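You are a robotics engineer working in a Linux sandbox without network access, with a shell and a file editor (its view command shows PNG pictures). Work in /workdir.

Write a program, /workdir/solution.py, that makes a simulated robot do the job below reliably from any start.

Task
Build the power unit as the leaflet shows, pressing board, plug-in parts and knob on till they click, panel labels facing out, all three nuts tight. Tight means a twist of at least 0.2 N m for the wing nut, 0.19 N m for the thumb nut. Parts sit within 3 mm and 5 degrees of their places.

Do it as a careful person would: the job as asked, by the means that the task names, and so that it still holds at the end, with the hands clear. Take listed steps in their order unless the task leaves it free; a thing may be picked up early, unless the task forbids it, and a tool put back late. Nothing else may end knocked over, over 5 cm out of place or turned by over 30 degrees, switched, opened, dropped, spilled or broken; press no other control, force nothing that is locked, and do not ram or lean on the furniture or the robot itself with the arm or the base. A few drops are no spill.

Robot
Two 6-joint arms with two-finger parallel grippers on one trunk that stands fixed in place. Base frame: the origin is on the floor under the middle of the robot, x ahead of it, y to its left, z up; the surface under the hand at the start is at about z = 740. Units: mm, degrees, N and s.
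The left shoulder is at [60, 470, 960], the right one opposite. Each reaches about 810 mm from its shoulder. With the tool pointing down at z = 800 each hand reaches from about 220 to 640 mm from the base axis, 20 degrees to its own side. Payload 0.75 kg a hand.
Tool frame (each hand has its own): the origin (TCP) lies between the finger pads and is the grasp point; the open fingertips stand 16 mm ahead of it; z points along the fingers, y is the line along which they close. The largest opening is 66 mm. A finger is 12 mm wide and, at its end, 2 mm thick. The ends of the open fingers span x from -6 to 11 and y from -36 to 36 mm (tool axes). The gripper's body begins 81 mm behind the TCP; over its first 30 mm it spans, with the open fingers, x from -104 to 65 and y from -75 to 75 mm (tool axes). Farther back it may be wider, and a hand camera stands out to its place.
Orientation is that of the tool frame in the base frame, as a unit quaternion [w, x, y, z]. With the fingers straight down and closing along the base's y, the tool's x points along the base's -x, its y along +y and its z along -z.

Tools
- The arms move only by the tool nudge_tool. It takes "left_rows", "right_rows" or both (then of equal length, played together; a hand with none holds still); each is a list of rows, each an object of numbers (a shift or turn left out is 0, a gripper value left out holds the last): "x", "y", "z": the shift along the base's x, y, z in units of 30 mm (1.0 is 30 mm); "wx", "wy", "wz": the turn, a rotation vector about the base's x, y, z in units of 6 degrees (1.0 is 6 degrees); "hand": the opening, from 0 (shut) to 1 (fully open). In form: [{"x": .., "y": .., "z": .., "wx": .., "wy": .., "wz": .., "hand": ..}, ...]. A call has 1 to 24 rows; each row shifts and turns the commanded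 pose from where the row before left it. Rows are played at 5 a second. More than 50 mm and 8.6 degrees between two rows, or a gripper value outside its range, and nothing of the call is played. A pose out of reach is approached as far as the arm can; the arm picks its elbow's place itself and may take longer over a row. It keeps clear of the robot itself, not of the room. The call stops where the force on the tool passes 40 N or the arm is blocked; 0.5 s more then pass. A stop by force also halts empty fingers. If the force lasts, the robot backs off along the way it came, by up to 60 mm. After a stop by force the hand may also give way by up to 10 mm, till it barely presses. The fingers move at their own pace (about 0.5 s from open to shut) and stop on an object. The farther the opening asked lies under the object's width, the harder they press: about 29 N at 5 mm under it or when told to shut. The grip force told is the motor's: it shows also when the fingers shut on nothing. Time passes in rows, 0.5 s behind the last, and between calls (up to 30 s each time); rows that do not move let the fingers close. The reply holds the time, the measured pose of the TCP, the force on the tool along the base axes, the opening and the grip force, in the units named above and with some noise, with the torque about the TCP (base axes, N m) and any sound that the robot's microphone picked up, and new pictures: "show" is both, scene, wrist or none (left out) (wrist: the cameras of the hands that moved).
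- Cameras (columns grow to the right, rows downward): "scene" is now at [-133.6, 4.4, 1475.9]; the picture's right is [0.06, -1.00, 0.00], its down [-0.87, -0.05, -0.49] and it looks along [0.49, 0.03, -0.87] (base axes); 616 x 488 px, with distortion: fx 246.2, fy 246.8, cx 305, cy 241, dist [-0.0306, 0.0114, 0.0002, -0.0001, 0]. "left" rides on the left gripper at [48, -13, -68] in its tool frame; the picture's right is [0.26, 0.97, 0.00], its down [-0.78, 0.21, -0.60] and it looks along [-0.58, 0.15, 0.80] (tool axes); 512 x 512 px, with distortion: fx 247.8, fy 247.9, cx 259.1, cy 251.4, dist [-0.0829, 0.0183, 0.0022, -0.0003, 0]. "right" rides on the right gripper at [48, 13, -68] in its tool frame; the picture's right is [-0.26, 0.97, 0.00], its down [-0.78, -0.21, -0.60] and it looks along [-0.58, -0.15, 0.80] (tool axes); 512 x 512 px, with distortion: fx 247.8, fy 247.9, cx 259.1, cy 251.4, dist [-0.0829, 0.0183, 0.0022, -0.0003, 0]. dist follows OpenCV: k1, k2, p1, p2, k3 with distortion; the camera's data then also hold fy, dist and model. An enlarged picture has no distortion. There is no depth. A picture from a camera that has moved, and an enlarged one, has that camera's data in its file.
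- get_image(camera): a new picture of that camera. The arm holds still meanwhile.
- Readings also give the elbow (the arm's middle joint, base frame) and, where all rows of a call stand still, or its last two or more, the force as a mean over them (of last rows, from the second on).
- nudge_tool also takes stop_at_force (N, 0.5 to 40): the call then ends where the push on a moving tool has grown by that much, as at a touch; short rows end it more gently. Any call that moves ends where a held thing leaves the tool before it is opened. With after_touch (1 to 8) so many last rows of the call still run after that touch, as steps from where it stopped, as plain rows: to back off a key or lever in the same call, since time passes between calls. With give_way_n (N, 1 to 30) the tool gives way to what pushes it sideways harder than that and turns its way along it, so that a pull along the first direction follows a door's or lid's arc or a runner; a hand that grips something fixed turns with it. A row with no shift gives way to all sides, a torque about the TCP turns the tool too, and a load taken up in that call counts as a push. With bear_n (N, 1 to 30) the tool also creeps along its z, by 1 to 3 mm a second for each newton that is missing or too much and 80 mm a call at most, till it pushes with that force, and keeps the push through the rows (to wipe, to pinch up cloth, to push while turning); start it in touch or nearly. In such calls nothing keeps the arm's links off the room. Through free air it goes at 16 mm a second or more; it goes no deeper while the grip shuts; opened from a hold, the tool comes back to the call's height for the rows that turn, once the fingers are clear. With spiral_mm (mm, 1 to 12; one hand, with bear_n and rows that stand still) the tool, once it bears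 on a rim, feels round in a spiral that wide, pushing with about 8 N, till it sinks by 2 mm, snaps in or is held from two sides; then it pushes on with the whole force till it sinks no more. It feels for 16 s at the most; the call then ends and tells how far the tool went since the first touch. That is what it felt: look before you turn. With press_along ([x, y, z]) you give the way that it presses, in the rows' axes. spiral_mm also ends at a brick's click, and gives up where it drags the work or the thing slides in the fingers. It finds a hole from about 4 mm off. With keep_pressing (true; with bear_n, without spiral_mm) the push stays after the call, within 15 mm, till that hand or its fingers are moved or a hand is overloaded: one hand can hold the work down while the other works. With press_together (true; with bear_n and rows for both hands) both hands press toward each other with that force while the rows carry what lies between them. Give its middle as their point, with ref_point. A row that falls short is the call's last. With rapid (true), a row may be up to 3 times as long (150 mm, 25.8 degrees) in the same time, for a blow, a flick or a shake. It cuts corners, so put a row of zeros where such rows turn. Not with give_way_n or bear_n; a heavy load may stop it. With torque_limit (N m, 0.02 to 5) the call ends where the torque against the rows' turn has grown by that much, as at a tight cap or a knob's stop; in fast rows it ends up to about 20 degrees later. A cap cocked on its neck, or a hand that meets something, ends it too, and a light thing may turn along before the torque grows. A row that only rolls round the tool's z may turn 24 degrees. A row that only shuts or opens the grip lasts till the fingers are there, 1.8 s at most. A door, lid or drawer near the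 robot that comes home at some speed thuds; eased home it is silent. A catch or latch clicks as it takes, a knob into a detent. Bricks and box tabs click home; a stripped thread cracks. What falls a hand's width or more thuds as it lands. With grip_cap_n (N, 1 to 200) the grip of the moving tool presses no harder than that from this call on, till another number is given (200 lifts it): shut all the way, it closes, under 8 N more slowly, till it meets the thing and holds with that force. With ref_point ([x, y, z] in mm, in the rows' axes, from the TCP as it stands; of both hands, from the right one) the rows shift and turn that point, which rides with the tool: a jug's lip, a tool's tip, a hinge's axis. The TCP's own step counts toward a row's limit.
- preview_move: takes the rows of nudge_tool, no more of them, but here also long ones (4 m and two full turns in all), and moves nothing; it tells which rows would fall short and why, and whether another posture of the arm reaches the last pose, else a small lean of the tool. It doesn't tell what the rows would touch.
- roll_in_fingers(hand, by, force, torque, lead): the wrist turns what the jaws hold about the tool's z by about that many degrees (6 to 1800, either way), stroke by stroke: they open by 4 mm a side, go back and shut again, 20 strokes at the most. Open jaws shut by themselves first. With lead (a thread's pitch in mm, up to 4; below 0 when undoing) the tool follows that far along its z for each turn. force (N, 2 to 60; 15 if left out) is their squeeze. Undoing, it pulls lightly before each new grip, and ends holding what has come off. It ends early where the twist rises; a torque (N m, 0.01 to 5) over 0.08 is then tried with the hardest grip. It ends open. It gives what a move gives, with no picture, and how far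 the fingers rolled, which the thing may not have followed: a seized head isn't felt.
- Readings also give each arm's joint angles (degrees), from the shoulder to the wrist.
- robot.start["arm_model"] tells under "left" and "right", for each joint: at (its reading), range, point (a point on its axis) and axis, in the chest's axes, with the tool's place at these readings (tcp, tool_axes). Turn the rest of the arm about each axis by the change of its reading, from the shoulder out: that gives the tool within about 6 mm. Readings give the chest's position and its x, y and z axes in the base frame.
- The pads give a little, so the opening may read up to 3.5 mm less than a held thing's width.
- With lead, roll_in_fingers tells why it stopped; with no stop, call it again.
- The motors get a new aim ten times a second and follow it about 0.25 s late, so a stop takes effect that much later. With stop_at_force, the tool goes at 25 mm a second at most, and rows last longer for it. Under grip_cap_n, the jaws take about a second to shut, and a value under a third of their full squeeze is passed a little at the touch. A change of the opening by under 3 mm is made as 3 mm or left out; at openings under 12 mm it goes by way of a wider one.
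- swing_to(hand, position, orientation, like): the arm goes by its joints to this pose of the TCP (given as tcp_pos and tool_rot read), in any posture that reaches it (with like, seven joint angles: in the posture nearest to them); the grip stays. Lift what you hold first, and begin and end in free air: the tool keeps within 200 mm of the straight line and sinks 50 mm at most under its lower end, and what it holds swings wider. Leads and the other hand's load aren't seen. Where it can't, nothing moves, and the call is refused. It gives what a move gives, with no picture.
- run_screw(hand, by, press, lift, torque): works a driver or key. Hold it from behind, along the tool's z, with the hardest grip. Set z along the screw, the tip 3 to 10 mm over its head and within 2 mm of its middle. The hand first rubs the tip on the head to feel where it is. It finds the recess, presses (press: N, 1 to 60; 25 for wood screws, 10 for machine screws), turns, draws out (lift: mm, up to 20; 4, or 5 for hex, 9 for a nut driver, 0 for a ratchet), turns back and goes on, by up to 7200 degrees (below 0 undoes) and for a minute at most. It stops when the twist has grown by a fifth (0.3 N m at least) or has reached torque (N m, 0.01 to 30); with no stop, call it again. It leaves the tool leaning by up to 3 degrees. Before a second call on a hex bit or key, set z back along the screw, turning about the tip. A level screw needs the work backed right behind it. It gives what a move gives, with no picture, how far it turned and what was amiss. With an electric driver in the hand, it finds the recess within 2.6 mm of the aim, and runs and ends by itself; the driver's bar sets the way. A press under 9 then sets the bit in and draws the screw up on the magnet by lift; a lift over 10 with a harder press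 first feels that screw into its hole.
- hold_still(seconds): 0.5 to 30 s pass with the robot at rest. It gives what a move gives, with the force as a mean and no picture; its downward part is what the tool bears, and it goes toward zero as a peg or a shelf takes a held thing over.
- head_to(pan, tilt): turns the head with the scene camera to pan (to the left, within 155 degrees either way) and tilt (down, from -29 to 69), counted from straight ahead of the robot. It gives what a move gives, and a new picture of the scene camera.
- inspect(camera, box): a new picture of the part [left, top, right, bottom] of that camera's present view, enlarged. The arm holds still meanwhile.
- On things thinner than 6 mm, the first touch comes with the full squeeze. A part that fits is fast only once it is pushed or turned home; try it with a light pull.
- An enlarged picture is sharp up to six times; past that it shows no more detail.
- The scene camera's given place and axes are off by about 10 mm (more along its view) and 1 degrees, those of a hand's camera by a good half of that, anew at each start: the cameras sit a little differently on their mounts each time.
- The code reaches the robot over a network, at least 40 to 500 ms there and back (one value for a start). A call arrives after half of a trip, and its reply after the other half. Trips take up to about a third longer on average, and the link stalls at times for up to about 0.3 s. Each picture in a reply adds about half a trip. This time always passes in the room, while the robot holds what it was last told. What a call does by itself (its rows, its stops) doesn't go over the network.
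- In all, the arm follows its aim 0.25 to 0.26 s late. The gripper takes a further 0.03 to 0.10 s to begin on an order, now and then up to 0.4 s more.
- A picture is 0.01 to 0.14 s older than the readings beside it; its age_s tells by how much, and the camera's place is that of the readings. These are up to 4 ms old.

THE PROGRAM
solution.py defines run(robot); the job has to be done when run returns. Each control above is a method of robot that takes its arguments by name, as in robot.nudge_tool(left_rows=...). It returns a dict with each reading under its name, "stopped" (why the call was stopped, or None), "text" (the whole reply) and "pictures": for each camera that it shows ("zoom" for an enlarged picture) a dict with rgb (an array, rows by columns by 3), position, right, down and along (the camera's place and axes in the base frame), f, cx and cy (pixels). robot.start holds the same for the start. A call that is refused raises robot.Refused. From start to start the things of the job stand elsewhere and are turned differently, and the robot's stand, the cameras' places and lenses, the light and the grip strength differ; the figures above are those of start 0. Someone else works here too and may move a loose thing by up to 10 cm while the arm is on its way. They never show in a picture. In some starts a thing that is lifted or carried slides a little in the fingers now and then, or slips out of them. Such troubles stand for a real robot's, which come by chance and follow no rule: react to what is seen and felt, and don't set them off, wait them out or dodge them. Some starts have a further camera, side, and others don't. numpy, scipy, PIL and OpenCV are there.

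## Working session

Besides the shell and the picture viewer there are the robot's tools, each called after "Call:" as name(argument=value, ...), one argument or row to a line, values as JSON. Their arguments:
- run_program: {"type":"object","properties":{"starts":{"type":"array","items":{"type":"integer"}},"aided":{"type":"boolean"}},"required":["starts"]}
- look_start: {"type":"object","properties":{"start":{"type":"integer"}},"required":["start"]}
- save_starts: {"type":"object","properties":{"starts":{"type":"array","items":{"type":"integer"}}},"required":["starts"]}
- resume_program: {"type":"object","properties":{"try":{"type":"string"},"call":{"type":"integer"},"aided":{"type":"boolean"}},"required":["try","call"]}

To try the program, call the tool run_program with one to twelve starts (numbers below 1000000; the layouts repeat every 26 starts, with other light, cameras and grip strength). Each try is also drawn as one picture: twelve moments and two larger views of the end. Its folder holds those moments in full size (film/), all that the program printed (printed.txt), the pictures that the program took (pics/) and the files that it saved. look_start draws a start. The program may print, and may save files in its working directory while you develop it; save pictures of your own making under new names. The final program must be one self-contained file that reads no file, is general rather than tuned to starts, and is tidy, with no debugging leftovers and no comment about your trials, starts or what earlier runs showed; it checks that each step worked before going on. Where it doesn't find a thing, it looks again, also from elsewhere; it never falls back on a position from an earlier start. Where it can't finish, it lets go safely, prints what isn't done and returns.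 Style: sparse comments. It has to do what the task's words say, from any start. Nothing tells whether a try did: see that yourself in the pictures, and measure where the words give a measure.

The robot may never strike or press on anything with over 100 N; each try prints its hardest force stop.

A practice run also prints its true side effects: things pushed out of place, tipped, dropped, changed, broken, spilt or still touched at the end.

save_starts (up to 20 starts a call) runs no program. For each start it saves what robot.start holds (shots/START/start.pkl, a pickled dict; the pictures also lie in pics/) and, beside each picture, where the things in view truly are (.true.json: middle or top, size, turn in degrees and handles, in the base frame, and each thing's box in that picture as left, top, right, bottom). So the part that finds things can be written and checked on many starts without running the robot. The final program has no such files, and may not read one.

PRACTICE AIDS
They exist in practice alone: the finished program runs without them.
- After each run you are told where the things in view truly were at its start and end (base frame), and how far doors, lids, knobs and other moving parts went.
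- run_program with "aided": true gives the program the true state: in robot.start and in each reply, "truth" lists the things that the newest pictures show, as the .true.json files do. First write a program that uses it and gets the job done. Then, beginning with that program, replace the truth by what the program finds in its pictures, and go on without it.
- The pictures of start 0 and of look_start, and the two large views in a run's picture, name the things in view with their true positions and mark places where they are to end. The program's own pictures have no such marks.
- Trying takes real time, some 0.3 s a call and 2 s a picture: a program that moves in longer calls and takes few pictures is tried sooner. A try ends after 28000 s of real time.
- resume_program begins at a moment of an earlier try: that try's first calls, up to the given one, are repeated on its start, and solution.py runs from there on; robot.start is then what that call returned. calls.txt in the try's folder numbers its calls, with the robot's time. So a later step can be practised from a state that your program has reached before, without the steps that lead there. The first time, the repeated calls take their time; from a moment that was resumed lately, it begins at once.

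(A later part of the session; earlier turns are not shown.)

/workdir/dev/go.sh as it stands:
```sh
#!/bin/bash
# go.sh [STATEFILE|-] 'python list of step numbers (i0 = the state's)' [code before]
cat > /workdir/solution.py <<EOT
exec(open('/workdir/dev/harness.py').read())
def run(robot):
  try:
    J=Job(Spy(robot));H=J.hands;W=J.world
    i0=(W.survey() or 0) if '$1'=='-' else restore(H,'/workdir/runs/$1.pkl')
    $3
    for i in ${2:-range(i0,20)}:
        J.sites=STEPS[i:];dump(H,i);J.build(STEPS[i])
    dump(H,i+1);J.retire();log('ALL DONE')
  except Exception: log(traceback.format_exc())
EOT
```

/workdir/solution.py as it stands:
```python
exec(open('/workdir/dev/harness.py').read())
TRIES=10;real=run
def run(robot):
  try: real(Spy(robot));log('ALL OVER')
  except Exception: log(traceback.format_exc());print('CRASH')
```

```bash
cd /workdir && cat src/k_world.py
```

```text
# ---------------------------------------------------------------- what is where

LOOKOUTS = {
    "left": [(-55, 5, 95, 0, 85, -65), (-25, 15, 85, -5, 100, -15), (-30, 20, 85, 10, 55, -35),
             (-60, 50, 45, 20, 100, -120), (-5, 5, 120, -60, 45, -100), (20, 10, 90, -5, 60, -145),
             (30, -5, 95, 0, 65, -140), (10, 20, 100, -10, 90, 5), (15, 15, 80, 5, 105, 25),
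             (10, -5, 120, 30, 60, 85), (5, 15, 90, 25, 75, 115), (-30, 10, 110, 45, 55, 130),
             (-50, 0, 125, 50, 35, 60), (-55, 45, 50, 25, 80, 90)],
    "right": [(25, 20, 80, 10, 95, 40), (55, 5, 90, 10, 70, 135), (35, 10, 115, 40, 50, 115),
              (-15, 5, 115, 50, 55, 65), (45, 20, 70, -15, 105, -90), (55, 45, 55, -30, 75, -75),
              (50, 20, 95, -40, 40, -90), (50, 35, 60, -30, 70, -150), (45, 5, 115, -35, 60, -160),
              (30, 15, 80, -15, 65, -155), (25, 10, 90, -35, 65, -150)]}
STOCK = {"rack": [("front panel", shift(0, -20, 4)), ("rear panel", shift(0, 20, 4))],
         "fuse holder": [("fuse", shift(0, -18, 8)), ("fuse", shift(0, 18, 8))]}
LANDMARKS = ["lid", "board", "chassis", "seat"]
SUNDRIES = ["rack", "fuse holder", "transformer", "relay", "capacitor", "capacitor", "terminal block", "knob",
            "choke", "thumb nut", "thumb nut", "disc", "fan", "heat sink", "wing nut"]
GIVE = [(1, 0.3, 0.7, 1, 2, 1), (4, 0.4, 5, 1.5, 8, 1.5), (5, 1.5, 5, 8, 12, 8)]
SWINGS = [(0, a, 0) for a in (0, -6, 6, -15, 15, -30, 30)]
SKEWS = [(0, a, 0) for a in (-60, -45, 45, 60)] + [(x, 0, z) for x, z in product((0, -12, 12), repeat=2)]
PANEL_LEANS = np.outer((1, -1), (20, 45, 68, 112)).ravel() * DEG
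STUDS = [shift(-126, 0, 70), shift(126, 0, 70)]
UNIT_OUTLINE = np.vstack([np.linspace((*a, 0), (*b, 0), 24) for corners in (rect(268, 164), rect(64, 28, 70, -96))
                          for a, b in zip(corners, np.roll(corners, 1, 0))])


def joined(bodies):
    return Shape([s.at(T) for shape, T in bodies for s in shape.solids])


def level(T):
    return shift(*T[:2, 3], BENCH) @ rz(heading(T[:, 0]))


def swung(tool, pose, swings):
    """Where a held thing would be, had it turned about the pads by each of these rotation vectors."""
    return [tool @ about(PAD, turn(np.multiply(swing, DEG))) @ pose for swing in swings]


def grip_prior(tool, pose, give, roll=0.0):
    """Information matrix of a held thing that gives by these mm and degrees at the pads, and rolls about its z."""
    T, lever = tool @ pose, np.eye(6)
    lever[:3, 3:] = skew(apply(tool, PAD) - T[:3, 3])
    motions = np.c_[lever @ np.kron(np.eye(2), tool[:3, :3]) * give * np.repeat((1, DEG), 3), np.r_[0, 0, 0, roll * DEG * T[:3, 2]]]
    return np.linalg.inv(motions @ motions.T)


def fit_any_way(views, kind, pose, others):
    """The fit of a part near this pose that may lie on any side, or lean on something."""
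    shape, best = kind.shape, Fit(pose)
    for tilt in (1.5, 12, 12):
        if tilt < 5:
            starts = [T @ twin for T in kind.lookalikes(pose, True) for twin in kind.twins[:2]]
        else:
            middle = apply(best.pose, shape.middle)
            starts = [about(middle, turn(spin)) @ best.pose for spin in Rotation.random(160, random_state=len(starts)).as_rotvec()]
        prior = spread(6, 1 + tilt / 2, tilt, 15)
        rough = sorted((fit(views, shape, T, prior, others, catch=5, count=120) for T in starts), key=lambda f: -f.score)
        for T in [best.pose, *[f.pose @ twin for f in rough[:8] for twin in kind.twins]]:
            f = fit(views, shape, T, prior, others, count=400)
            f.score = np.sqrt(f.score * agreement(views, shape, f.pose, others))
            best = f if f.score > best.score + tilt / 1000 else best
        if best.score > 0.66:
            break
    return best


def fit_leaning(views, shape, T, others):
    """The fit of a large part near this pose that may lie aslant on something."""
    middle = apply(T, shape.middle)
    views = sorted(views, key=lambda view: -view.scale(middle) * view.inside(view.project(middle), 1))[:6]
    for catch in (25, 15, 6):
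        f = fit(views, shape, T, spread(15, 10, 10, 8), others, catch=catch, count=250)
        T = f.pose
    f.score = float(np.sqrt(f.score * agreement(views, shape, T, others)))
    return f


class World:
    """What is where, as far as the hand cameras have shown it."""

    def __init__(self, arms):
        self.arms, self.things, self.leaflet, self.free = arms, [], None, None

    def named(self, name):
        return next(thing for thing in self.things if thing.name == name)

    def nearest_arm(self, point):
        return min(self.arms, key=lambda arm: norm(arm.shoulder[:3, 3] - point))

    def other_arm(self, arm):
        return self.arms[1 - self.arms.index(arm)]

    def bodies(self, *without):
        return [(thing.shape, thing.pose) for thing in self.things if thing not in without]

    def relief(self, *without):
        room = [(ROBOT, shift(0, 0, BENCH))] + ([] if self.leaflet is None else [(LEAFLET_STAIRS, self.leaflet)])
        return Relief(room + self.bodies(*without))

    def look_around(self, change=0):
        views = []
        for arm in self.arms:
            for k, q in enumerate(LOOKOUTS[arm.side]):
                arm.swing(np.add(q, change) * DEG, (66, 66, 45, 66, 20)[k % 5])
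                views.append(arm.picture())
            arm.swing(PARK)
        return views

    def finder(self, views, *without):
        finder = Finder(views)
        if self.leaflet is not None:
            finder.explain(SHAPES["leaflet"], self.leaflet, wholly=True)
        for body in self.bodies(*without):
            finder.explain(*body)
        return finder

    def learn(self, views):
        """Finds the arms' errors."""
        for arm in self.arms:
            own = [view for view in views if view.arm is arm]
            find_mount(arm, own)
            arm.bench_tint = find_bench_tint([arm.locate(view) for view in own])
        matches = match_features(views)
        calibrate(self.arms, views, matches, (8, 6, 4, 3, 2, 1, 0.5, 0.3, 0.2, 0.15, 0.15))
        self.leaflet, self.things = find_leaflet(views, matches), []
        self.recognise(views, LANDMARKS)
        sightings = [sightings_of(views, thing.shape, thing.pose, self.bodies(thing)) for thing in self.things]
        calibrate(self.arms, views, matches, (0.2, 0.15, 0.15, 0.15), sightings)
        self.leaflet, self.things = find_leaflet(views, matches), []

    def recognise(self, views, names, least=0.5):
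        """Adds the named things that the views show, and returns the names of the others."""
        finder, missing = self.finder(views), []
        top, open_top = finder.bench()
        for name in names:
            stock = STOCK.get(name, [])
            shape = joined([(SHAPES[part], T) for part, T in [(name, np.eye(4)), *stock]])
            covered = finder.covered()
            area = grown(top, -2) & ~grown(covered, 2) if name == "wing nut" else grown(top, 1) & ~covered
            if shape.radius < 50:
                bulky = grown(grown(~grown(open_top | covered, 1) & ~(finder.bare & grown(open_top, 4)), -9), 13)
                area &= ~bulky | (finder.CELLS[..., 0] < 550)
            fits = finder.find(shape, KINDS[name].lying, area & within_reach(finder.CELLS, 740))
            note(name[:5] + " " + "/".join("%.0f" % (100 * f.score) for f in fits[:2]))  #D
            if fits and fits[0].score > least:
                finder.explain(shape, fits[0].pose)
                self.things += [Thing(name, fits[0].pose), *[Thing(part, fits[0].pose @ T) for part, T in stock]]
            else:
                missing.append(name)
            for view in views:
                view.blurred = {}
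        self.free = top & (finder.bare | grown(finder.covered(), 5))
        return missing

    def survey(self):
        for arm in reversed(self.arms):
            arm.swing(PARK)
        views = []
        for change, least in ((0, 0.5), ((6, -3, 0, 0, 0, 15), 0.43), ((-6, -3, 0, 0, 0, -10), 0.35)):
            views = views[::2] + self.look_around(change)
            self.learn(views)
            missing = self.recognise(views, LANDMARKS + SUNDRIES, least)
            if not missing:
                return
        raise Trouble("not found: " + ", ".join(missing))

    def make_way(self, arm):
        """Parks the other arm."""
        for other in self.arms:
            if other is not arm and not other.parked:
                other.travel(other.kin.tool(PARK), self.relief())

    def face(self, point, distance, direction, arms):
        """Takes a camera to where it has the point in free view, from about that direction."""
        relief, options = self.relief(), []
        turns = np.array([rz(yaw * DEG) @ ry(lean * DEG) @ DOWN for yaw in range(0, 360, 15) for lean in range(-30, 30, 10)])
        for arm, far in product(arms, (1, 1.4, 2)):
            tools = shift(point) @ turns @ shift(-apply(arm.kin.eye, far * distance * unit(np.array([0, -0.25, 1]))))
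            cost = (arm.kin.strain(tools) + 4 * (1 - unit((tools @ arm.kin.eye)[:, :3, 3] - point) @ unit(direction))
                    + 0.6 * far + 0.1 * abs(arm.kin.rough_joints(tools) - arm.q).max(1))
            cost[relief.pinch(tools, OPENING) > -25] = np.inf
            options.append((cost.min(), arm, tools[cost.argmin()]))
        cost, arm, T = min(options, key=lambda option: option[0])
        if not np.isfinite(cost):
            raise Trouble("no camera gets there")
        self.make_way(arm)
        arm.travel(T, relief, OPENING)
        return arm

    def directions(self, point, count):
        """Directions to look from, the first from the nearest shoulder."""
        first = heading(self.nearest_arm(point).shoulder[:3, 3] - point)
        return [np.array([np.cos(a), np.sin(a), 1.3]) for a in first + np.array([0, 100, -100, 180, 50, -50])[:count] * DEG]

    def sides(self, thing):
        """The same for a thing; a standing panel is looked at from its label first."""
        if thing.kind.lying:
            return self.directions(thing.middle, 5)
        label = thing.pose[:3, 1] * (1 if "rear" in thing.name else -1)
        return [label + 1.3 * UP, 1.3 * UP - label]

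    def sight(self, arm, thing, prior, search, *seats):
        """Looks closely at a thing; True, and its pose is renewed, if it is about where it should be."""
        view, others = arm.close_view(apply(thing.pose, thing.shape.corners), search + 5), self.bodies(thing)
        f = best_of(fit(view, thing.shape, T, prior, others, reach) for T in (thing.pose, *seats) for reach in (search, 0))
        if thing.shape.radius < 50 and (f.score < (0.45 if seats else 0.6) or not thing.told):
            tries = [fit(view, thing.shape, T, prior, others, 5, count=200) for T in thing.kind.lookalikes(f.pose)]
            for rough in sorted(tries, key=lambda f: -f.score)[:3]:
                other = fit(view, thing.shape, rough.pose, prior, others)
                if other.score > f.score + 0.04:
                    f = other
            f.pose = min(f.pose @ thing.kind.twins, key=lambda T: norm(offset(thing.pose, T)[3:]))
            if norm(offset(thing.pose, f.pose)[3:]) > 25 * DEG:
                thing.votes[:] = 0
        for seat in seats:
            seated = fit(view, thing.shape, seat, spread(0.3, 0.2, 0.2, 0.4), others, catch=1.5)
            f = seated if seated.score > f.score - 0.06 else f
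        colours = agreement([view], thing.shape, f.pose, others)
        log("sight", thing.name, f.score, colours, f.count, offset(thing.pose, f.pose) * U)  #D
        snap(view, [(thing.shape, f.pose)], others, thing.name)  #D
        if f.score < 0.42 or f.score * colours < (0.04 if f.score > 0.52 and f.count > 250 else 0.2):
            return False
        thing.pose = f.pose
        if not thing.told:
            thing.vote(evidence(view, thing.shape, [f.pose @ twin for twin in thing.kind.twins], others))
            log("votes", thing.votes)  #D
        return True

    def tell_apart(self, thing):
        """Looks at a thing from several sides, till it is clear which way round it is."""
        for direction in self.sides(thing):
            if thing.told:
                break
            arm = self.face(thing.middle, 140 + thing.shape.radius, direction, self.arms)
            if not self.sight(arm, thing, thing.kind.prior, 10):
                return False
        thing.votes[0] = max(thing.votes[0], DECISIVE)
        return True

    def second_view(self, load):
        """The other hand's picture of a held panel, which is turned to face it meanwhile."""
        arm, relief = load.arm, self.relief(load.thing)
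        other, back = self.other_arm(arm), raised(arm.tool, 20)
        arm.slide(back)
        tools = np.array([about(apply(back, PAD), rz(yaw * DEG)) @ back for yaw in range(-90, 91, 15)])
        facing = abs(tools[:, :3, 1] @ unit((other.shoulder - back)[:3, 3]))
        effort = np.minimum(arm.kin.strain(tools), 3) + 0.3 * abs(arm.kin.rough_joints(tools) - arm.q).max(1)
        arm.travel(tools[np.argmax(facing - effort)], relief, None, load.hull)
        other.watch(arm.tool[:3, 3])
        view = other.close_view(apply(arm.tool, np.vstack([apply(load.pose, load.thing.shape.corners), (0, 0, -75)])), 25)
        shown = inv(arm.tool) @ view.pose
        arm.travel(back, relief, None, load.hull)
        view.pose, view.hand, view.shades = arm.tool @ shown, [], np.ones(4)
        return view

    def sight_panel(self, load):
        """Renews a panel's place in the fingers. Its own hand's camera sees little more than its edge."""
        arm, shape, view = load.arm, load.thing.shape, self.second_view(load)
        tool, fingers = arm.tool, joined(finger_bodies(np.eye(4), arm.width))
        loose = grip_prior(tool, load.pose, (6, 6, 6, 1, 8, 1))
        panel = best_of(fit(view, shape, T, loose, (), 28, 4, 300) for T in swung(tool, load.pose, SWINGS))
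        panel = best_of(fit(view, shape, panel.pose @ shift(x, 0, 0), loose) for x in (0, -8.5, 8.5))
        gripped, flat = apply(inv(load.pose), PAD) * (1, 0, 1), grip_prior(tool, np.eye(4), (3, 0.3, 3, 0.4, 0.4, 0.4))
        pads = apply(panel.pose, gripped + list(product(range(-8, 9, 4), [0], range(-8, 13, 4))))
        hand = max((fit(view, fingers, shift(pad - apply(tool, PAD)) @ tool, flat, [(shape, panel.pose)], 0, 2.5) for pad in pads),
                   key=lambda f: f.score - 0.008 * norm(apply(inv(panel.pose) @ f.pose, PAD) - gripped))
        snap(view, [(shape, panel.pose), (fingers, hand.pose)], [], "panel")  #D
        load.seen = min(panel.score, hand.score) > 0.35
        if load.seen:
            own, pose = arm.close_view(apply(tool @ load.pose, shape.corners), 9), inv(hand.pose) @ panel.pose
            edge = fit(own, shape, own.tool @ pose, grip_prior(own.tool, pose, (0.05, 0.3, 0.05, 0.7, 0.05, 1)),
                       self.bodies(load.thing), catch=2)
            log("panel", panel.score, hand.score, edge.score, offset(load.pose, pose) * U, offset(pose, inv(own.tool) @ edge.pose) * U)  #D
            snap(own, [(shape, edge.pose)], self.bodies(load.thing), "edge")  #D
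            load.pose = inv(own.tool) @ edge.pose if edge.score > 0.4 else pose
        load.thing.pose = arm.tool @ load.pose

    def sight_held(self, load, doubt=0.0):
        """Renews a thing's place in the fingers. The farther it seems to have moved, the clearer that has to show."""
        arm, thing = load.arm, load.thing
        view, others = arm.close_view(apply(arm.tool @ load.pose, thing.shape.corners), 9), self.bodies(thing)
        tool, T = view.tool, view.tool @ load.pose
        firm, slid, askew = (grip_prior(tool, load.pose, give, 4 * thing.kind.rolls) for give in GIVE)

        def merit(f):
            ways = [offset(tool @ pose, f.pose) for pose in load.anchors]
            return f.score - min(0.16, *(0.005 * norm(way[:3]) + 0.3 * norm(way[3:]) for way in ways))

        rolled = [tool @ pose @ rz(a * DEG) for pose in load.anchors for a in (0, -7, 7)[:1 + 2 * thing.kind.rolls]]
        skewed = swung(tool, load.pose, [*SKEWS, *np.outer((-24, -12, 12, 24), tool[2, :3])]) + [raised(T, -12), raised(T, -20)]
        guesses = [(firm, rolled, 0, 1, 0.03),
                   (slid, swung(tool, load.squared(load.pose), SWINGS), 11, max(0.9 * load.score, 0.5), 0.06),
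                   (askew, skewed, 11, 0.45 - doubt, 0.12)]
        f = fit(view, thing.shape, T, 100 * firm, others, catch=0.5) if load.seen else Fit(T)
        for prior, poses, search, poor, gain in guesses:
            if f.score < poor:
                other = max((fit(view, thing.shape, pose, prior, others, search, catch)
                             for pose, catch in product(poses, (3,) if search else (3, 1))), key=merit)
                if merit(other) > max(merit(f) + gain + doubt, 0.3):
                    f = other
                    if search:
                        load.anchors[1:] = [inv(tool) @ f.pose]
                        log("anchor", offset(load.pose, load.anchors[1]) * U)  #D
        log("held", f.score, f.count, offset(load.pose, inv(tool) @ f.pose) * U, arm.width)  #D
        snap(view, [(thing.shape, f.pose)], others, "held")  #D
        load.seen = f.score > 0.3
        if load.seen:
            load.pose, load.score = inv(tool) @ f.pose, f.score
        thing.pose = arm.tool @ load.pose
        return load.seen

    def sight_unit(self, arm, search=0.0):
        """Renews the unit's pose as this camera sees it; False if too little of it is seen where it should be."""
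        chassis, view = self.named("chassis"), arm.picture()
        frame = [chassis, *[thing for thing in map(self.named, LARGE) if thing.host][:1]]
        shape, others = joined([(thing.shape, inv(chassis.pose) @ thing.pose) for thing in frame]), self.bodies(*frame)
        prior, yaws = (spread(12, 2, 0.4, 6), (0, -3, 3, -6, 6)) if search > 10 else (spread(2, 2, 0.4, 0.7), [0])
        starts = [about(apply(arm.tool, PAD), rz(yaw * DEG)) @ chassis.pose for yaw in yaws]
        f = best_of(fit(view, shape, level(T), prior, others, reach, 2.5, 1000, T) for T, reach in product(starts, {0, search}))
        log("unit", f.score, f.count, offset(chassis.pose, f.pose) * U)  #D
        snap(view, [(shape, f.pose)], others, "unit")  #D
        if f.score > 0.45 and f.count > 35:
            chassis.pose = f.pose
            return True
        return False

    def check_unit(self, arm):
        if not self.sight_unit(arm, 8):
            self.named("chassis").lost = True
            raise Trouble("the unit is not where it was")

    def find_panel(self, thing, finder, near):
        """The fit of a lost panel, which may stand in a slot, or lie or lean in the cells near."""
        shape, flat = thing.shape, FallenPanel(thing.name)
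        places = [("rack", T) for _, T in STOCK["rack"]] + [(site.host, site.pose) for site in STEPS if site.part == thing.name]
        standing = best_of(finder.refine(shape, self.named(host).pose @ T @ shift(x, 0, 0) @ twin, spread(3, 0.4, 5, 2))
                           for (host, T), x, twin in product(places, (0, -20, 20), KINDS[thing.name].twins))
        leaning = [shift(0, 0, 1 - min(np.cos(a), 0) * PANEL_HEIGHT) @ rx(a) for a in PANEL_LEANS]
        level_rests = [raised(rest, floor) for rest, floor in product(flat.rests, (1, 19, 70))]
        starts = [f.pose for rest in leaning + level_rests for f in finder.find(shape, [rest], near & grown(self.free, 8))[:1]]
        best = standing
        for _ in range(2):
            best = best_of([best, *[fit_leaning(finder.views, shape, T, finder.known) for T in starts]])
            starts = [best.pose @ shift(x, 0, 0) @ twin @ turned for x, twin, turned in
                      product((0, -30, 30), flat.twins, KINDS[thing.name].twins)]
        log("search", thing.name, standing.score, best.score, apply(best.pose, shape.middle), best.pose[2, :3] * 10)  #D
        return best if best.score > standing.score + 0.06 else standing

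    def candidates(self, thing, views, near):
        """Fits of a lost thing in the cells near, the best first."""
        whole = [other for other in self.things if other is thing or thing.name == "chassis" and other.host]
        shape = joined([(other.shape, inv(thing.pose) @ other.pose) for other in whole])
        finder, heights = self.finder(views, *whole), self.relief(*whole).height(Finder.CELLS, True)
        if "panel" in thing.name:
            return [self.find_panel(thing, finder, near)]
        fits = finder.find(shape, thing.kind.rests, near & grown(grown(self.free, 8), -10) & ~finder.covered())
        large = thing.name in LARGE
        for floor in (6, 13, 30, 70, 82)[:4 + large] if thing.fallen and (large or not fits or fits[0].score < 0.66) else ():
            area = near & grown(grown(abs(heights - floor) < 0.3 * floor + 3, -1), 4)
            fits += finder.find(shape, [raised(rest, floor) for rest in thing.kind.rests], area)
        if thing.fallen and large:
            starts = [f.pose for f in fits] + [raised(thing.pose, -fall) for fall in range(0, 130, 15)]
            best = best_of(fit_leaning(views, shape, T, finder.known) for T in starts)
            fits = [fit_leaning(views, shape, best.pose @ shift(x, 0, 0), finder.known) for x in range(-60, 61, 15)]
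        log("search", thing.name, [(round(f.score, 2), *map(round, apply(f.pose, shape.middle))) for f in fits])  #D
        return sorted(fits, key=lambda f: -f.score)

    def examine(self, thing, pose):
        """Settles how a small part lies that is about at this pose, from close views all round."""
        shape, middle = thing.shape, apply(pose, thing.shape.middle)
        views = [self.face(middle, 150 + shape.radius, direction, self.arms).close_view(apply(pose, shape.corners), 30)
                 for direction in self.directions(middle, 4)]
        f = fit_any_way(views, thing.kind, pose, self.bodies(thing))
        f.pose = thing.kind.settled(f.pose)
        log("examine", thing.name, f.score, apply(f.pose, shape.middle), f.pose[2, :3] * 10)  #D
        [snap(view, [(shape, f.pose)], self.bodies(thing), "examine") for view in views]  #D
        return f

    def search(self, thing):
        """Finds a thing again that is not where it was: nearby first, then anywhere."""
        last, views, radius = np.r_[thing.middle[:2], BENCH + 10], [], thing.shape.radius
        directions, best = self.directions(last, 6), Fit(thing.pose)
        for looks, reach, least in ((directions[:3], 150, 0.55), (directions[3:], 250, 0.52), ([], 2000, 0.42)):
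            views += [self.face(last, 270 + radius, direction, self.arms).picture() for direction in looks]
            if not looks:
                self.make_way(None)
                views += self.look_around()
            near = (norm(Finder.CELLS - last[:2], axis=2) < reach) & within_reach(Finder.CELLS, 760)
            for f in self.candidates(thing, views, near)[:3]:
                if radius < 50 and f.score > least - 0.2:
                    f = self.examine(thing, f.pose)
                best = best_of((best, f))
                if best.score > 0.55:
                    break
            if best.score > least:
                return thing.found(best.pose)
        raise Trouble(f"the {thing.name} is not to be found")

    def loose(self, *without):
        """The small parts that lie on the bench."""
        return [thing for thing in self.things
                if not thing.host and thing.shape.radius < 45 and thing.name != "fuse" and thing not in without]

    def route(self, thing, site, crowd=()):
        kind, goal = thing.kind, self.named(site.host).pose @ site.pose
        route = Route(self.arms, kind, self.relief(thing, *crowd), goal @ (ANY_TURN if site.torque else kind.same))
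        if kind.lying:
            halfway = [rest for rest in kind.rests if abs(rest[2, 2]) < 0.5 and thing.pose[2, 2] < -0.2]
            route.add_stops(self.free, [np.eye(4), *halfway, *thing.as_it_lies], [thing.middle, goal[:3, 3]], crowd)
        return route

    def route_aside(self, thing, footprint=np.zeros((0, 3))):
        route, taken = Route(self.arms, thing.kind, self.relief(thing), np.zeros((0, 4, 4))), np.zeros_like(self.free)
        taken[cells_of(footprint)] = True
        route.add_stops(self.free & ~grown(taken, 8), thing.as_it_lies or [np.eye(4)], [thing.middle])
        return route

    def has_room_for(self, load):
        return "panel" in load.thing.name or self.route_aside(load.thing).put(load.arm, inv(load.pose), load.width)[0] < np.inf

    def meeting(self, load, grasp):
        """The pose in mid air at which the other hand can best take the load by this grasp."""
        giver, taker, hold = load.arm, self.other_arm(load.arm), inv(load.pose)
        axes, across = np.array([hold[:3, 2], grasp[:3, 2]]), unit((taker.shoulder - giver.shoulder)[:3, 3])
        vee = turn(Rotation.align_vectors([across - UP, -across - UP], axes)[0].as_rotvec()) @ shift(-load.thing.shape.middle)
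        poses = np.array([shift(x, 0, z) @ rz(yaw * DEG) @ ry(lean * DEG) @ vee for x, z, yaw, lean in
                          product((330, 370, 410), (940, 980, 1020), range(-30, 31, 15), (0, -15, -30))])
        cost = sum(arm.kin.strain(poses @ G @ shift(0, 0, back)) for arm, G in ((giver, hold), (taker, grasp)) for back in (0, -70))
        if not np.isfinite(cost.min()):
            raise Trouble(f"the {load.thing.name} cannot be handed over")
        return poses[cost.argmin()]

    def blockers(self, thing, site):
        """The parts that leave this one no route, and the ground that it needs; None if they are not to blame."""
        crowd, poses = self.loose(thing), [thing.pose]
        route = self.route(thing, site, crowd)
        while len(poses) < 5:
            pick = route.pick(poses[-1])
            if pick.arm is None:
                return None
            _, pose, there = route.put(pick.arm, pick.grasp, pick.width)
            if there:
                break
            poses.append(pose)
        ground = posed(np.array(poses), thing.kind.hull)
        blockers = list(compress(crowd, meets(ground[1:], crowd).any(1)))
        return blockers or sorted(crowd, key=lambda other: norm(other.middle - thing.middle))[:1], ground

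    def route_cost(self, thing, site, pose):
        """What the part's route would cost with the unit at that pose."""
        chassis = self.named("chassis")
        now, chassis.pose = chassis.pose, pose
        cost, chassis.pose = self.route(thing, site, self.loose(thing)).pick(thing.pose).cost, now
        return cost

    def overreach(self, poses, sites):
        """By how far the sites are out of easy reach, with the unit at each of the poses."""
        excess = []
        for site in sites:
            place = next((step.pose for step in STEPS if step.part == site.host), np.eye(4)) @ site.pose
            part = self.named(site.part)
            shoulders = sorted(SHOULDERS.values(), key=lambda at: norm(at - part.middle))[:1 + (part.shape.radius < 110)]
            excess.append(np.min([norm((poses @ place)[..., :2, 3] - at[:2], axis=-1) for at in shoulders], 0) - site.reach)
        return np.array(excess)

    def pulls(self, sites, any_way):
        """The pulls on a stud that there is room for, those first that bring the sites best within reach."""
        chassis, crowd, options = self.named("chassis"), self.loose(), []
        fixed = self.relief(chassis, *crowd, *[thing for thing in self.things if thing.host])
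        room = room_in(self.free & (fixed.height(Finder.CELLS, True) == 0))
        weights = np.array([10] + [1.5 if site.torque else 0.4 for site in sites[1:]])
        for stud, way in product(STUDS, ANY_TURN[:, :3, 0]):
            poses = dragged(level(chassis.pose), stud[:3, 3], way, 180)
            ground, steps = posed(poses, UNIT_OUTLINE), np.arange(len(poses))
            gaps, met = room[cells_of(ground)].min(1), np.maximum.accumulate(meets(ground, crowd), axis=1)
            met &= np.array([[gaps_to[1:].min() < gaps_to[0] + 1] for gaps_to in
                             (norm((ground - thing.middle)[..., :2], axis=-1).min(1) for thing in crowd)], bool).reshape(-1, 1)
            want = weights @ np.maximum(self.overreach(poses, sites) + 25, 0)
            cost = want + 50 * met.sum(0) + 3 * steps
            useful = (np.minimum.accumulate(gaps) >= min(14, gaps[0] - 1)) & (steps % 4 == 3 if any_way else want < want[0] - 50)
            options += [(cost[k], stud, 10 * k * way, met[:, k], poses[:k + 1]) for k in steps[useful]]
        kind, relief = KINDS["stud"], self.relief()
        grasps = (kind.same[:, None] @ kind.grasps).reshape(-1, 4, 4)
        holds = grasp_costs(self.arms, relief, chassis.pose @ STUDS, grasps, np.full(len(grasps), 16), True)
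        for cost, stud, move, met, poses in sorted(options, key=lambda option: option[0]):
            tools = chassis.pose @ stud @ grasps
            strain = holds[int(stud is STUDS[1])] + [arm.kin.strain(shift(move) @ tools) for arm in self.arms]
            a, g = np.unravel_index(strain.argmin(), strain.shape)
            if strain.min() < 2.5:
                yield Pull(cost, self.arms[a], tools[g], move, list(compress(crowd, met)), poses)

    def freeing_pull(self, thing, sites):
        """The pull that best gives a route to a part that has none."""
        options = [(pull.cost + 80 * self.route_cost(thing, sites[0], pull.poses[-1]), pull)
                   for pull in islice(self.pulls(sites, True), 90) if thing not in pull.blockers]
        cost, pull = min(options, key=lambda option: option[0], default=(np.inf, None))
        log("freeing", len(options), sum(np.isfinite(o[0]) for o in options), cost)  #D
        if not np.isfinite(cost):
            raise Trouble(f"the {thing.name} or its place is out of reach")
        return pull
```

```bash
cd /workdir && awk '$1>=1000 && $1<=1016' runs/044_start63/log.txt | cut -c1-180; sed -n '1008,1018p' runs/044_start63/calls.txt | cut -c1-160
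```

```text
1000 1317 unit 0.68 454 [0.1 -0.2 0.5 -0.1 -0.1 -0.0]
1001 1317 sight fan 0.79 0.39 464 [0.1 -0.6 0.2 0.0 -0.3 0.0]
1001 1317 check [0.3 -0.3 0.1 0.2 0.1 0.0] 
1001 1317 #### STATE 14 front panel
1003 1320 sight front panel 0.93 0.84 586 [-0.4 0.2 -0.0 -0.0 -0.0 0.1]
1003 1320 evidence [1071.6 24.7] [324.9 0.0]
1003 1320 votes [1371.7 0.0]
1003 1320 == pick front panel 0.08 left 2 0.91
1005 1324 sight front panel 0.89 0.67 675 [0.4 -0.1 0.0 -0.0 -0.1 -0.1]
1009 1328 at [0.1 0.0 -0.2 -0.2 -0.3 -0.0]
1010 1330 grip 1.70 33.40
1011 1331 put 0.06 True [442.6 268.8 745.9]
1012 1334   TEXT stopped in row 8 (left hand): the held thing left the tool; the commanded pose is now the measured one
1012 1334 !!! TROUBLE the left arm fell short (stopped in row 8 (left hand): the held thing left the tool; the commanded pose is now the measured one)
1008 1327.2 s nudge_tool
1009 1328.3 s nudge_tool
1010 1329.6 s nudge_tool
1011 1331.2 s nudge_tool
1012 1333.9 s nudge_tool
1013 1334.9 s nudge_tool
1014 1336.3 s nudge_tool
1015 1338.9 s nudge_tool
1016 1339.1 s get_image
1017 1343.2 s nudge_tool
1018 1343.3 s get_image
```

```bash
cd /workdir && sed -n 1,226p src/i_things.py
```

```text
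# ---------------------------------------------------------------- how parts are gripped, and where they go

PAD = np.array([3.7, 0.0, 14.0])
YAWS = 24
ANY_TURN = np.array([rz(2 * np.pi * k / YAWS) for k in range(YAWS)])
DECISIVE = 20.0
LARGE = ["lid", "board"]
PANEL_HEIGHT = 61.5


def hand_points(fine):
    """Points on the shut hand's underside in tool axes, and how far each moves per mm of opening."""
    points = []
    for side, d in product((-1, 1), (0, 3, 6, 10, 14, 19, 25, 32, 40, 49, 59, 70) if fine else (0, 18, 40, 65)):
        gap = 5.5 if fine else 20
        xs = np.linspace(-1.3 - 0.364 * d, 8.7 + 0.218 * d + 8 * (d > 55), 2 + int((10 + 0.6 * d) / gap))
        ys = np.linspace(1.65 + 0.377 * d, 0.1 * d, 1 + int(0.28 * d / gap + 0.5))
        points += [(x, side * y, TIP - d, side / 2) for x in xs for y in ys]
    for x0, x1, half, z in ((-24, 24, 82, -75), (40, 58, 22, -68), (65, 66, 25, -81), (-110, -40, 25, -88), (-112, -110, 25, -135),
                            (-30, 30, 30, -140), (-30, 30, 30, -210)):
        points += [(x, y, z, 0) for x in np.linspace(x0, x1, 1 + round((x1 - x0) / 22))
                   for y in np.linspace(-half, half, 1 + round(half / 11))]
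    points = np.array(points)
    return points[:, :3], points[:, 3:] * (0, 1, 0)


HAND_POINTS = {fine: hand_points(fine) for fine in (False, True)}


def hand_at(width, fine=False):
    points, motion = HAND_POINTS[fine]
    return points + np.asarray(width)[..., None, None] * motion


class Kind:
    """A sort of part. A pinch is the closing axis (or its angle from y), the width there, the point between the pads
    and, if it is a poor one, a price.
    `same` and `alike` count the turns about z that leave the part as it is, or nearly so.
    The hand may lean by `most` degrees (by `last` when it puts the part in), and open by `room` more than the width.
    A part that `rolls` does so in the grip."""

    askew = 0.45

    def __init__(self, name, pinches, same=1, alike=1, lying="z", fallen="", most=180, last=180, room=30, rolls=False):
        self.name, self.shape, self.last, self.room, self.rolls = name, SHAPES[name], last, room, rolls
        self.same, self.twins = ANY_TURN[::YAWS // same], ANY_TURN[::YAWS // alike]
        self.prior = spread(6, 1.5, 0.7, 12) if lying else spread(1.5, 0.3, 0.12, 2)
        self.lying, self.rests = rests(self.shape, lying), rests(self.shape, lying + fallen)
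        grasps = []
        for (axis, width, point, *price), flip, lean in product(pinches, (0, 180)[:1 + same % 2], range(-180, 180, 10)):
            frame = rx(90 * DEG) if axis == "z" else rz({"x": 90, "y": 0}.get(axis, axis) * DEG)
            G = shift(point) @ frame @ rz(flip * DEG) @ ry(lean * DEG) @ DOWN @ shift(-PAD)
            if (axis == "z" or abs(lean) <= most) and self.shape.distance(apply(G, hand_at(width + 3, True))).min() > 0.3:
                grasps.append((G, width, sum(price)))
        self.grasps, self.widths, self.prices = (np.array([g[k] for g in grasps]) for k in range(3))
        low, high = self.shape.low, self.shape.high
        xs, ys = (np.linspace(low[k], high[k], 2 + int((high[k] - low[k]) / 18)) for k in (0, 1))
        self.hull = np.array(list(product(xs, ys, (low[2], high[2])[:1 + (name not in LARGE)])))
        self.top = np.r_[pinches[0][2][:2] if pinches else (0, 0), high[2]]
        if same == YAWS:
            self.hull[:, :2] *= np.minimum(1, high[0] / (norm(self.hull[:, :2], axis=1, keepdims=True) + 1e-9))

    def settled(self, pose):
        """Of the poses that are as good as this one, the nearest to a known way of lying."""
        same = [about(self.shape.middle, rx(a * DEG)) for a in range(360)] if self.name == "fuse" else self.same
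        return max(pose @ same, key=lambda T: max(rest[2, :3] @ T[2, :3] for rest in self.rests))

    def lookalikes(self, pose, overturned=False):
        """Other ways in which the part could lie on this spot."""
        middle, floor = apply(pose, self.shape.middle), apply(pose, self.shape.corners)[:, 2].min()
        for rest in (rest for rest in self.rests if overturned or rest[2, 2] * pose[2, 2] > -0.8):
            axis = np.argmin(abs(rest[2, :3]))
            first = heading(pose[:, np.argmin(abs(pose[2, :3]))]) - heading(rest[:, axis])
            for T in ANY_TURN[:YAWS // len(self.same) if abs(rest[2, 2]) > 0.9 else YAWS:2]:
                yield shift(*middle[:2], floor) @ T @ rz(first) @ rest


class FallenPanel(Kind):
    """A panel that lies or leans, and has to be taken by its long edges."""

    askew = 0.8

    def __init__(self, name):
        super().__init__(name, [("z", PANEL_HEIGHT, (x, y, PANEL_HEIGHT / 2), abs(x) / 100)
                                for x, y in product(range(-90, 91, 15), (-2.2, 2.2))], lying="yY")
        square = abs(self.grasps[:, 1, 2]) > 0.8
        self.grasps, self.widths, self.prices = self.grasps[square], self.widths[square], self.prices[square]
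        self.twins, self.prior = np.array([about(self.shape.middle, ry(a)) for a in (0, np.pi)]), spread(5, 2, 2, 4)


KINDS = {kind.name: kind for kind in (
    Kind("chassis", []),
    Kind("stud", [("y", 6, (0, 0, 6.5))], same=YAWS, most=40),
    Kind("rack", []),
    Kind("fuse holder", []),
    Kind("lid", [("y", 13, (0, 0, 21))], most=40),
    Kind("board", [("x", 22, (-4.7, 2, 16)), ("y", 22, (-4.7, 2, 14))], most=50, room=12),
    Kind("front panel", [("y", 2, (0, 0, 42))], alike=2, lying="", most=30),
    Kind("rear panel", [("y", 2, (0, 0, 42))], alike=2, lying="", most=30),
    Kind("fuse", [("y", 14, (0, 0, 7)), ("y", 14, (11, 0, 7), 0.6), ("y", 14, (-11, 0, 7), 0.6)], same=2, most=40, last=14),
    Kind("transformer", [("y", 54, (0, 0, 18))], same=YAWS, fallen="x"),
    Kind("seat", [("y", 20, (0, 0, 9.5))], same=YAWS, most=50),
    Kind("relay", [("x", 20, (0, 0, 20)), ("y", 28, (0, 0, 20)), ("z", 32, (0, 0, 16))], alike=2,
         lying="zxy", fallen="Z"),
    Kind("capacitor", [("x", 23.5, (0, 0, 29)), ("y", 23.5, (0, 0, 29)), ("z", 43, (0, 0, 21.5)),
                       ("x", 26, (0, 0, 4.5), 2), ("y", 26, (0, 0, 4.5), 2)], alike=4, lying="zx", fallen="Z", rolls=True),
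    Kind("terminal block", [("x", 40, (0, 0, 16)), ("y", 14, (0, 0, 16)), ("z", 24, (0, 0, 12))],
         alike=2, lying="zy", fallen="xZ"),
    Kind("knob", [("y", 24, (0, 0, 9))], same=YAWS, fallen="xZ"),
    Kind("choke", [(101.25, 25, (0, 0, 14)), (11.25, 25, (0, 0, 14)),
                   ("x", 25, (0, 0, 17), 1), ("x", 32, (0, 0, 3.5), 1), ("y", 28, (0, 0, 3.5), 1), ("z", 21, (0, 0, 10.5), 1)],
         alike=2, fallen="xyZ", rolls=True),
    Kind("thumb nut", [("y", 25.5, (0, 0, 8))], same=YAWS, fallen="xZ"),
    Kind("disc", [("y", 46, (0, 0, 6))], same=YAWS, most=50),
    Kind("fan", [("x", 15, (0, 0, 38)), ("y", 50, (0, 0, 38)), ("x", 15, (0, 0, 25), 1), ("y", 50, (0, 0, 25), 1),
                 ("z", 50, (0, 0, 25), 1)], alike=2, fallen="x"),
    Kind("heat sink", [("x", 50, (0, 0, 21)), ("y", 30, (0, 0, 21))], same=2, fallen="xyZ"),
    Kind("wing nut", [("x", 34, (0, 0, 10)), (107, 33.5, (0, -1, 10), 3)], same=2, most=50, fallen="y"))}


class Site:
    """A part's place on its host. The part meets the host `entry` mm above it, and has found its way in
    when less than `snug` mm are left. It comes down from a little aside (`shy`) if a wall is near.
    Beyond `reach` from the shoulder, the unit is drawn nearer first."""

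    def __init__(self, part, host, place, entry, snug=3.2, clicks=False, torque=0.0, shy=(0, 0, 0), reach=620):
        self.part, self.host, self.pose, self.entry, self.snug = part, host, shift(place), entry, snug
        self.clicks, self.torque, self.shy, self.reach = clicks, torque, shy, reach


NUT_GRIPS = {"wing nut": (14, shift(0, 0, 5) @ DOWN @ shift(-PAD)), "thumb nut": (25.5, shift(0, 0, 7.5) @ DOWN @ shift(-PAD))}
STEPS = [
    Site("seat", "chassis", (-80, 34, 6), 53, reach=655),
    Site("board", "chassis", (40, 0, 11.7), 9, 4.3, clicks=True, shy=(-8, 0, 0), reach=655),
    Site("transformer", "chassis", (-80, 34, 9), 12, reach=655),
    Site("disc", "chassis", (-80, 34, 39), 20, reach=655),
    Site("wing nut", "chassis", (-80, 34, 48), 11, 7.5, torque=0.2, reach=582),
    Site("choke", "board", (-48, -38, 2), 6, clicks=True),
    Site("capacitor", "board", (-50, 2, 2), 6, clicks=True),
    Site("capacitor", "board", (-50, 40, 2), 6, clicks=True),
    Site("heat sink", "board", (34, 40, 2), 6, clicks=True),
    Site("relay", "board", (-6, -42, 2), 6, clicks=True),
    Site("fuse", "board", (43, -8, 7), 11, 5.7, clicks=True, reach=580),
    Site("fuse", "board", (43, -40, 7), 11, 5.7, clicks=True, reach=580),
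    Site("terminal block", "chassis", (70, -98, 6), 6, clicks=True),
    Site("fan", "chassis", (-80, -40, 6), 16),
    Site("front panel", "chassis", (0, -75, 6), 62, 8, reach=560),
    Site("rear panel", "chassis", (0, 75, 6), 62, 8, reach=560),
    Site("lid", "chassis", (0, 0, 68), 15),
    Site("knob", "lid", (70, -48, 4), 12.5, clicks=True),
    Site("thumb nut", "chassis", (-126, 0, 70), 13, 9.5, torque=0.19, reach=578),
    Site("thumb nut", "chassis", (126, 0, 70), 13, 9.5, torque=0.19, reach=578)]


class Thing:
    """A thing in the room; once built in, it rides on its host."""

    def __init__(self, name, pose):
        self.name, self.kind, self.shape = name, KINDS[name], SHAPES[name]
        self.host, self.local = None, pose
        self.lost = self.fallen = False
        self.votes = np.zeros(len(self.kind.twins))

    @property
    def pose(self):
        return self.host.pose @ self.local if self.host else self.local

    @pose.setter
    def pose(self, T):
        if self.host:
            self.host.pose = T @ inv(self.local)
        else:
            self.local = T

    @property
    def middle(self):
        return apply(self.pose, self.shape.middle)

    @property
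    def as_it_lies(self):
        """Its resting pose, in a list, unless that is upright."""
        return [T for T in (rest @ twin for rest, twin in product(self.kind.rests[1:], self.kind.twins))
                if T[2, :3] @ self.pose[2, :3] > 0.9][:1]

    @property
    def told(self):
        """Whether it is known which way round it is."""
        return (self.votes[0] - self.votes[1:] >= DECISIVE).all()

    def found(self, pose):
        toppled = "panel" in self.name and pose[2, 2] < 0.9
        self.kind = FallenPanel(self.name) if toppled else KINDS[self.name]
        self.pose, self.votes, self.lost = pose, 0 * self.votes, False

    def vote(self, votes):
        votes = self.votes + votes
        self.pose, votes = self.pose @ self.kind.twins[votes.argmax()], np.roll(votes, -votes.argmax())
        self.votes = votes - votes[1:].max()


class Load:
    """A thing in a hand, with its pose in tool axes. Its anchors are the poses that it was taken in and has slid to."""

    def __init__(self, arm, thing, grasp, width):
        self.arm, self.thing, self.grasp, self.width, self.score, self.seen = arm, thing, grasp, width, 0.0, False
        self.pose = self.squared(inv(arm.tool) @ thing.pose)
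        self.anchors = [self.pose]

    def squared(self, T):
        """The pose once the fingers have centred it."""
        pad, closing = apply(T @ self.grasp, PAD), (T @ self.grasp)[:3, 1]
        square = turn(unit(np.cross(closing, (0, 1, 0))) * np.arccos(min(closing[1], 1)))
        return shift(0, -pad[1], 0) @ about(pad, square) @ T

    @property
    def held(self):
        return self.arm.width > 0.35 * self.width - 0.5

    @property
    def hull(self):
        return apply(self.pose, self.thing.kind.hull)

    def height_over(self, place):
        return (self.arm.tool @ self.pose - place)[2, 3]
```

```bash
cd /workdir
cp -r src bak/src_ctx13 && dev/go.sh 044_start63/state1001 '[14,15]' "NOW[0]=1013;t=W.named('front panel');t.pose=shift(*(H.arms[0].tool-t.pose)[:2,3],0)@t.pose;t.lost=t.fallen=True" && cat solution.py
```

```text
exec(open('/workdir/dev/harness.py').read())
def run(robot):
  try:
    J=Job(Spy(robot));H=J.hands;W=J.world
    i0=(W.survey() or 0) if '044_start63/state1001'=='-' else restore(H,'/workdir/runs/044_start63/state1001.pkl')
    NOW[0]=1013;t=W.named('front panel');t.pose=shift(*(H.arms[0].tool-t.pose)[:2,3],0)@t.pose;t.lost=t.fallen=True
    for i in [14,15]:
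        J.sites=STEPS[i:];dump(H,i);J.build(STEPS[i])
    dump(H,i+1);J.retire();log('ALL DONE')
  except Exception: log(traceback.format_exc())
```

Call:
resume_program(
  try="044_start63",
  call=1013,
)

```text
start 63: the program ran to its end; ended at 1672 s after 200 calls; force stops 0; side effects: none; picture: runs/045_start63/film.png
truly, at the start (base frame, mm): unit chassis middle [531.0, 207.0, 781.0], turned -89.0 degrees; white transformer seat middle [318.0, 391.0, 747.0], turned -90.0 degrees; ring transformer middle [373.0, 263.0, 755.0], turned -85.0 degrees; clamp disc middle [366.0, 153.0, 744.0], turned -71.0 degrees; case fan middle [574.0, -235.0, 765.0], turned -1.0 degrees; white front panel middle [540.0, 555.0, 775.0], turned -90.0 degrees; black rear panel middle [580.0, 555.0, 775.0], turned -90.0 degrees; unit lid middle [356.0, 594.0, 753.0], turned -90.0 degrees; main board middle [434.0, -177.0, 752.0], turned -177.0 degrees; blue capacitor middle [300.0, -140.0, 752.0], turned 76.0 degrees; blue capacitor middle [642.0, -227.0, 752.0], turned -90.0 degrees; yellow choke middle [426.0, 10.0, 751.0], turned 152.0 degrees; red relay middle [310.0, -64.0, 751.0], turned 73.0 degrees; black heat sink middle [612.0, -122.0, 756.0], turned -93.0 degrees; white fuse middle [326.0, 25.0, 755.0], turned -90.0 degrees; white fuse middle [362.0, 25.0, 755.0], turned -90.0 degrees
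truly, at the end (base frame, mm): unit chassis middle [475.0, 270.0, 781.0], turned -82.0 degrees; white transformer seat middle [511.0, 356.0, 753.0], turned -119.0 degrees; ring transformer middle [510.0, 355.0, 764.0], turned -124.0 degrees; clamp disc middle [512.0, 356.0, 783.0], turned -82.0 degrees; case fan middle [438.0, 346.0, 771.0], turned -82.0 degrees; white front panel middle [414.0, 262.0, 777.0], turned -82.0 degrees; black rear panel middle [563.0, 284.0, 777.0], turned -82.0 degrees; unit lid middle [356.0, 594.0, 753.0], turned -90.0 degrees; main board middle [494.0, 233.0, 764.0], turned -82.0 degrees; blue capacitor middle [489.0, 283.0, 776.0], turned -81.0 degrees; blue capacitor middle [527.0, 288.0, 776.0], turned -81.0 degrees; yellow choke middle [450.0, 275.0, 765.0], turned -82.0 degrees; red relay middle [452.0, 233.0, 770.0], turned -82.0 degrees; black heat sink middle [539.0, 205.0, 770.0], turned 98.0 degrees; white fuse middle [461.0, 185.0, 766.0], turned -82.0 degrees; white fuse middle [492.0, 189.0, 766.0], turned -82.0 degrees
```

```bash
cd /workdir && cut -c1-170 runs/045_start63/log.txt | head -120
```

```text
1013 0 #### STATE 14 front panel
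1021 1354 search front panel 0.45 0.99 [479.1 527.0 743.1] [0.0 10.0 0.7]
1023 1366 sight front panel 0.90 0.97 473 [-0.3 0.0 -0.0 -0.2 -0.4 0.0]
1023 1366 evidence [3.3 14.9] [-0.3 4.6]
1023 1366 votes [16.6 0.0]
1025 1370 sight front panel 0.98 0.97 506 [0.6 0.0 0.0 0.1 0.5 -0.0]
1025 1370 evidence [27.2 2.3] [3.6 -6.0]
1025 1370 votes [51.1 0.0]
1025 1370 == pick front panel 0.07 left 61.50 3.92
1028 1377 sight front panel 1.00 0.96 385 [-0.2 1.1 -0.3 -0.2 -0.0 0.0]
1035 1384 at [0.4 -0.4 -2.6 0.0 0.5 -0.4]
1036 1385 grip 60.50 33.30
1038 1388 held 0.99 416 [0.1 0.1 -0.2 -0.5 0.1 -0.2] 60.50
1040 1394 held 0.55 416 [-0.0 -0.0 0.1 0.0 -0.0 0.0] 60.50
1043 1403 handed [-0.0 -0.2 -0.8 -0.1 0.1 0.3] 1.70 60.50 [77.8 12.8 110.0 -67.9 35.1 -32.3] [-46.7 19.5 100.2 -64.4 37.1 0.7]
1052 1430 handed [0.5 -0.1 -0.5 0.1 -0.3 -0.3] 1.70 1.70 [-73.7 16.7 97.7 42.2 50.0 150.4] [48.6 9.0 104.3 28.1 32.8 84.4]
1063 1457 panel 0.85 0.84 0.75 [-5.2 0.8 6.2 -1.0 5.4 -0.2] [0.0 -1.2 0.0 1.1 0.0 -0.4]
1074 1469 sunk [1.3 -2.4 -0.6 -0.4 -0.4 -0.4]
1077 1473 !!! TROUBLE the front panel keeps falling over
1086 1491 search front panel 0.80 0.81 [530.7 553.6 774.6] [-0.0 0.2 10.0]
1089 1507 sight front panel 0.72 0.52 636 [0.3 -0.1 0.1 -0.0 -0.2 -0.1]
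1089 1507 evidence [588.4 3.1] [265.9 0.0]
1089 1507 votes [851.3 0.0]
1089 1507 == pick front panel 0.08 left 2 1.31
1091 1510 sight front panel 0.76 0.51 658 [-0.2 0.2 0.1 -0.0 -0.2 -0.1]
1095 1515 at [-0.2 -0.4 0.0 -0.1 0.0 -0.1]
1096 1516 grip 1.70 32.90
1097 1518 put 0.05 True [442.6 268.8 745.9]
1105 1535 panel 0.94 0.94 0.59 [0.2 -1.1 0.5 1.6 -0.5 0.4] [-0.0 0.4 0.0 -0.6 -0.0 -0.7]
1106 1535 unit 0.75 307 [0.1 0.9 0.4 0.2 0.1 0.1]
1109 1539 unit 0.41 169 [-0.2 -0.2 -0.6 -0.0 0.0 -0.1]
1110 1540 at [-0.5 0.7 -0.9 -0.2 0.4 -0.2]
1114 1545 at [-0.3 0.4 -0.2 -0.2 -0.1 -0.4]
1118 1550 at [-0.3 0.5 -0.8 -0.4 -0.0 0.3]
1129 1562 sunk [0.3 -0.3 -1.1 -0.5 -0.1 -0.0]
1135 1572 unit 0.59 283 [0.1 -0.7 -1.2 -0.1 -0.1 -0.0]
1136 1572 sight front panel 0.95 0.74 608 [0.1 -0.4 -0.4 0.4 0.1 -0.2]
1136 1572 check [0.2 0.1 0.1 0.0 0.1 -0.1] 
1136 1572 #### STATE 15 rear panel
1136 1572 == pull left [-77.3 20.7 0.0] []
1138 1575 unit 0.77 549 [0.0 -0.1 0.8 0.3 -0.1 0.1]
1142 1579 at [0.4 0.8 -0.4 -0.0 -0.1 -0.1]
1143 1581 grip 5.30 33.30
1144 1582 drag 3.82 3.55 [0.1 0.4 0.5 -0.2 0.1 0.1] 5.30
1145 1582 drag 8.14 3.96 [0.3 0.7 0.3 -0.0 0.3 0.0] 5.30
1146 1584 drag 15.34 3.66 [0.3 0.6 0.2 0.2 0.6 -0.1] 5.30
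1147 1584 drag 20.03 3.99 [0.3 0.7 0.5 0.0 0.6 0.1] 5.30
1148 1585 drag 25.33 4.17 [0.3 0.9 0.5 -0.1 0.5 0.0] 5.30
1149 1586 drag 30.23 4.44 [0.4 1.0 0.5 0.2 0.4 -0.1] 5.30
1150 1587 drag 36.22 4.44 [0.4 0.9 0.4 -0.0 0.7 0.1] 5.30
1151 1588 drag 40.99 4.75 [0.4 1.0 0.3 0.1 0.6 0.1] 5.30
1152 1589 drag 47.40 4.65 [0.4 0.8 0.5 -0.1 0.8 -0.1] 5.30
1153 1590 drag 52.74 4.81 [0.2 0.5 0.2 -0.3 0.5 -0.1] 5.30
1154 1591 drag 58.70 4.83 [0.2 0.1 0.3 -0.3 0.7 -0.1] 5.30
1155 1592 drag 65.27 4.68 [0.1 -0.4 0.2 0.0 0.9 0.2] 5.30
1156 1592 drag 70.72 4.82 [-0.0 -0.8 0.4 -0.0 0.7 -0.1] 5.30
1157 1593 drag 75.55 5.11 [-0.2 -1.3 0.5 -0.1 0.8 0.0] 5.30
1158 1594 drag 81.56 5.11 [-0.2 -1.6 0.4 -0.1 0.8 -0.0] 5.30
1162 1599 unit 0.71 462 [-2.3 -0.7 1.0 -0.1 -0.1 -1.9]
1164 1605 sight rear panel 0.95 0.71 505 [0.2 0.1 0.0 -0.0 -0.0 -0.0]
1164 1605 evidence [653.4 392.7] [133.3 -28.1]
1164 1605 votes [422.1 0.0]
1164 1605 == pick rear panel 0.07 left 2 0.90
1167 1613 sight rear panel 0.86 0.72 585 [0.0 0.2 0.0 -0.0 -0.0 0.0]
1171 1618 at [0.2 0.3 -0.0 -0.2 -0.4 0.2]
1172 1619 grip 1.70 33.20
1173 1621 put 0.04 True [553.9 284.9 747.2]
1180 1632 panel 0.88 0.87 0.78 [0.1 -0.3 -0.5 0.5 -0.3 -0.4] [0.0 0.2 0.0 -0.2 0.0 -0.0]
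1181 1632 unit 0.79 401 [0.6 0.2 -0.1 -0.1 -0.0 0.0]
1184 1636 unit 0.72 380 [-0.3 0.0 -0.9 -0.1 0.1 0.0]
1185 1638 at [-0.3 0.4 -0.5 0.6 -0.3 -0.6]
1189 1642 at [1.7 -0.7 2.7 -0.3 -0.1 0.4]
1193 1647 at [-0.7 0.8 -1.5 0.1 -0.1 -0.2]
1205 1659 sunk [1.5 0.0 -0.4 -0.1 -0.7 -0.0]
1211 1669 unit 0.83 442 [0.1 -0.2 -0.3 -0.1 -0.1 -0.1]
1212 1669 sight rear panel 0.94 0.85 440 [-1.1 -0.3 -0.2 0.1 0.8 -0.1]
1212 1669 check [0.3 -0.1 0.1 -0.0 0.2 -0.1] 
1212 1669 #### STATE 16 lid
1213 1672 ALL DONE
```

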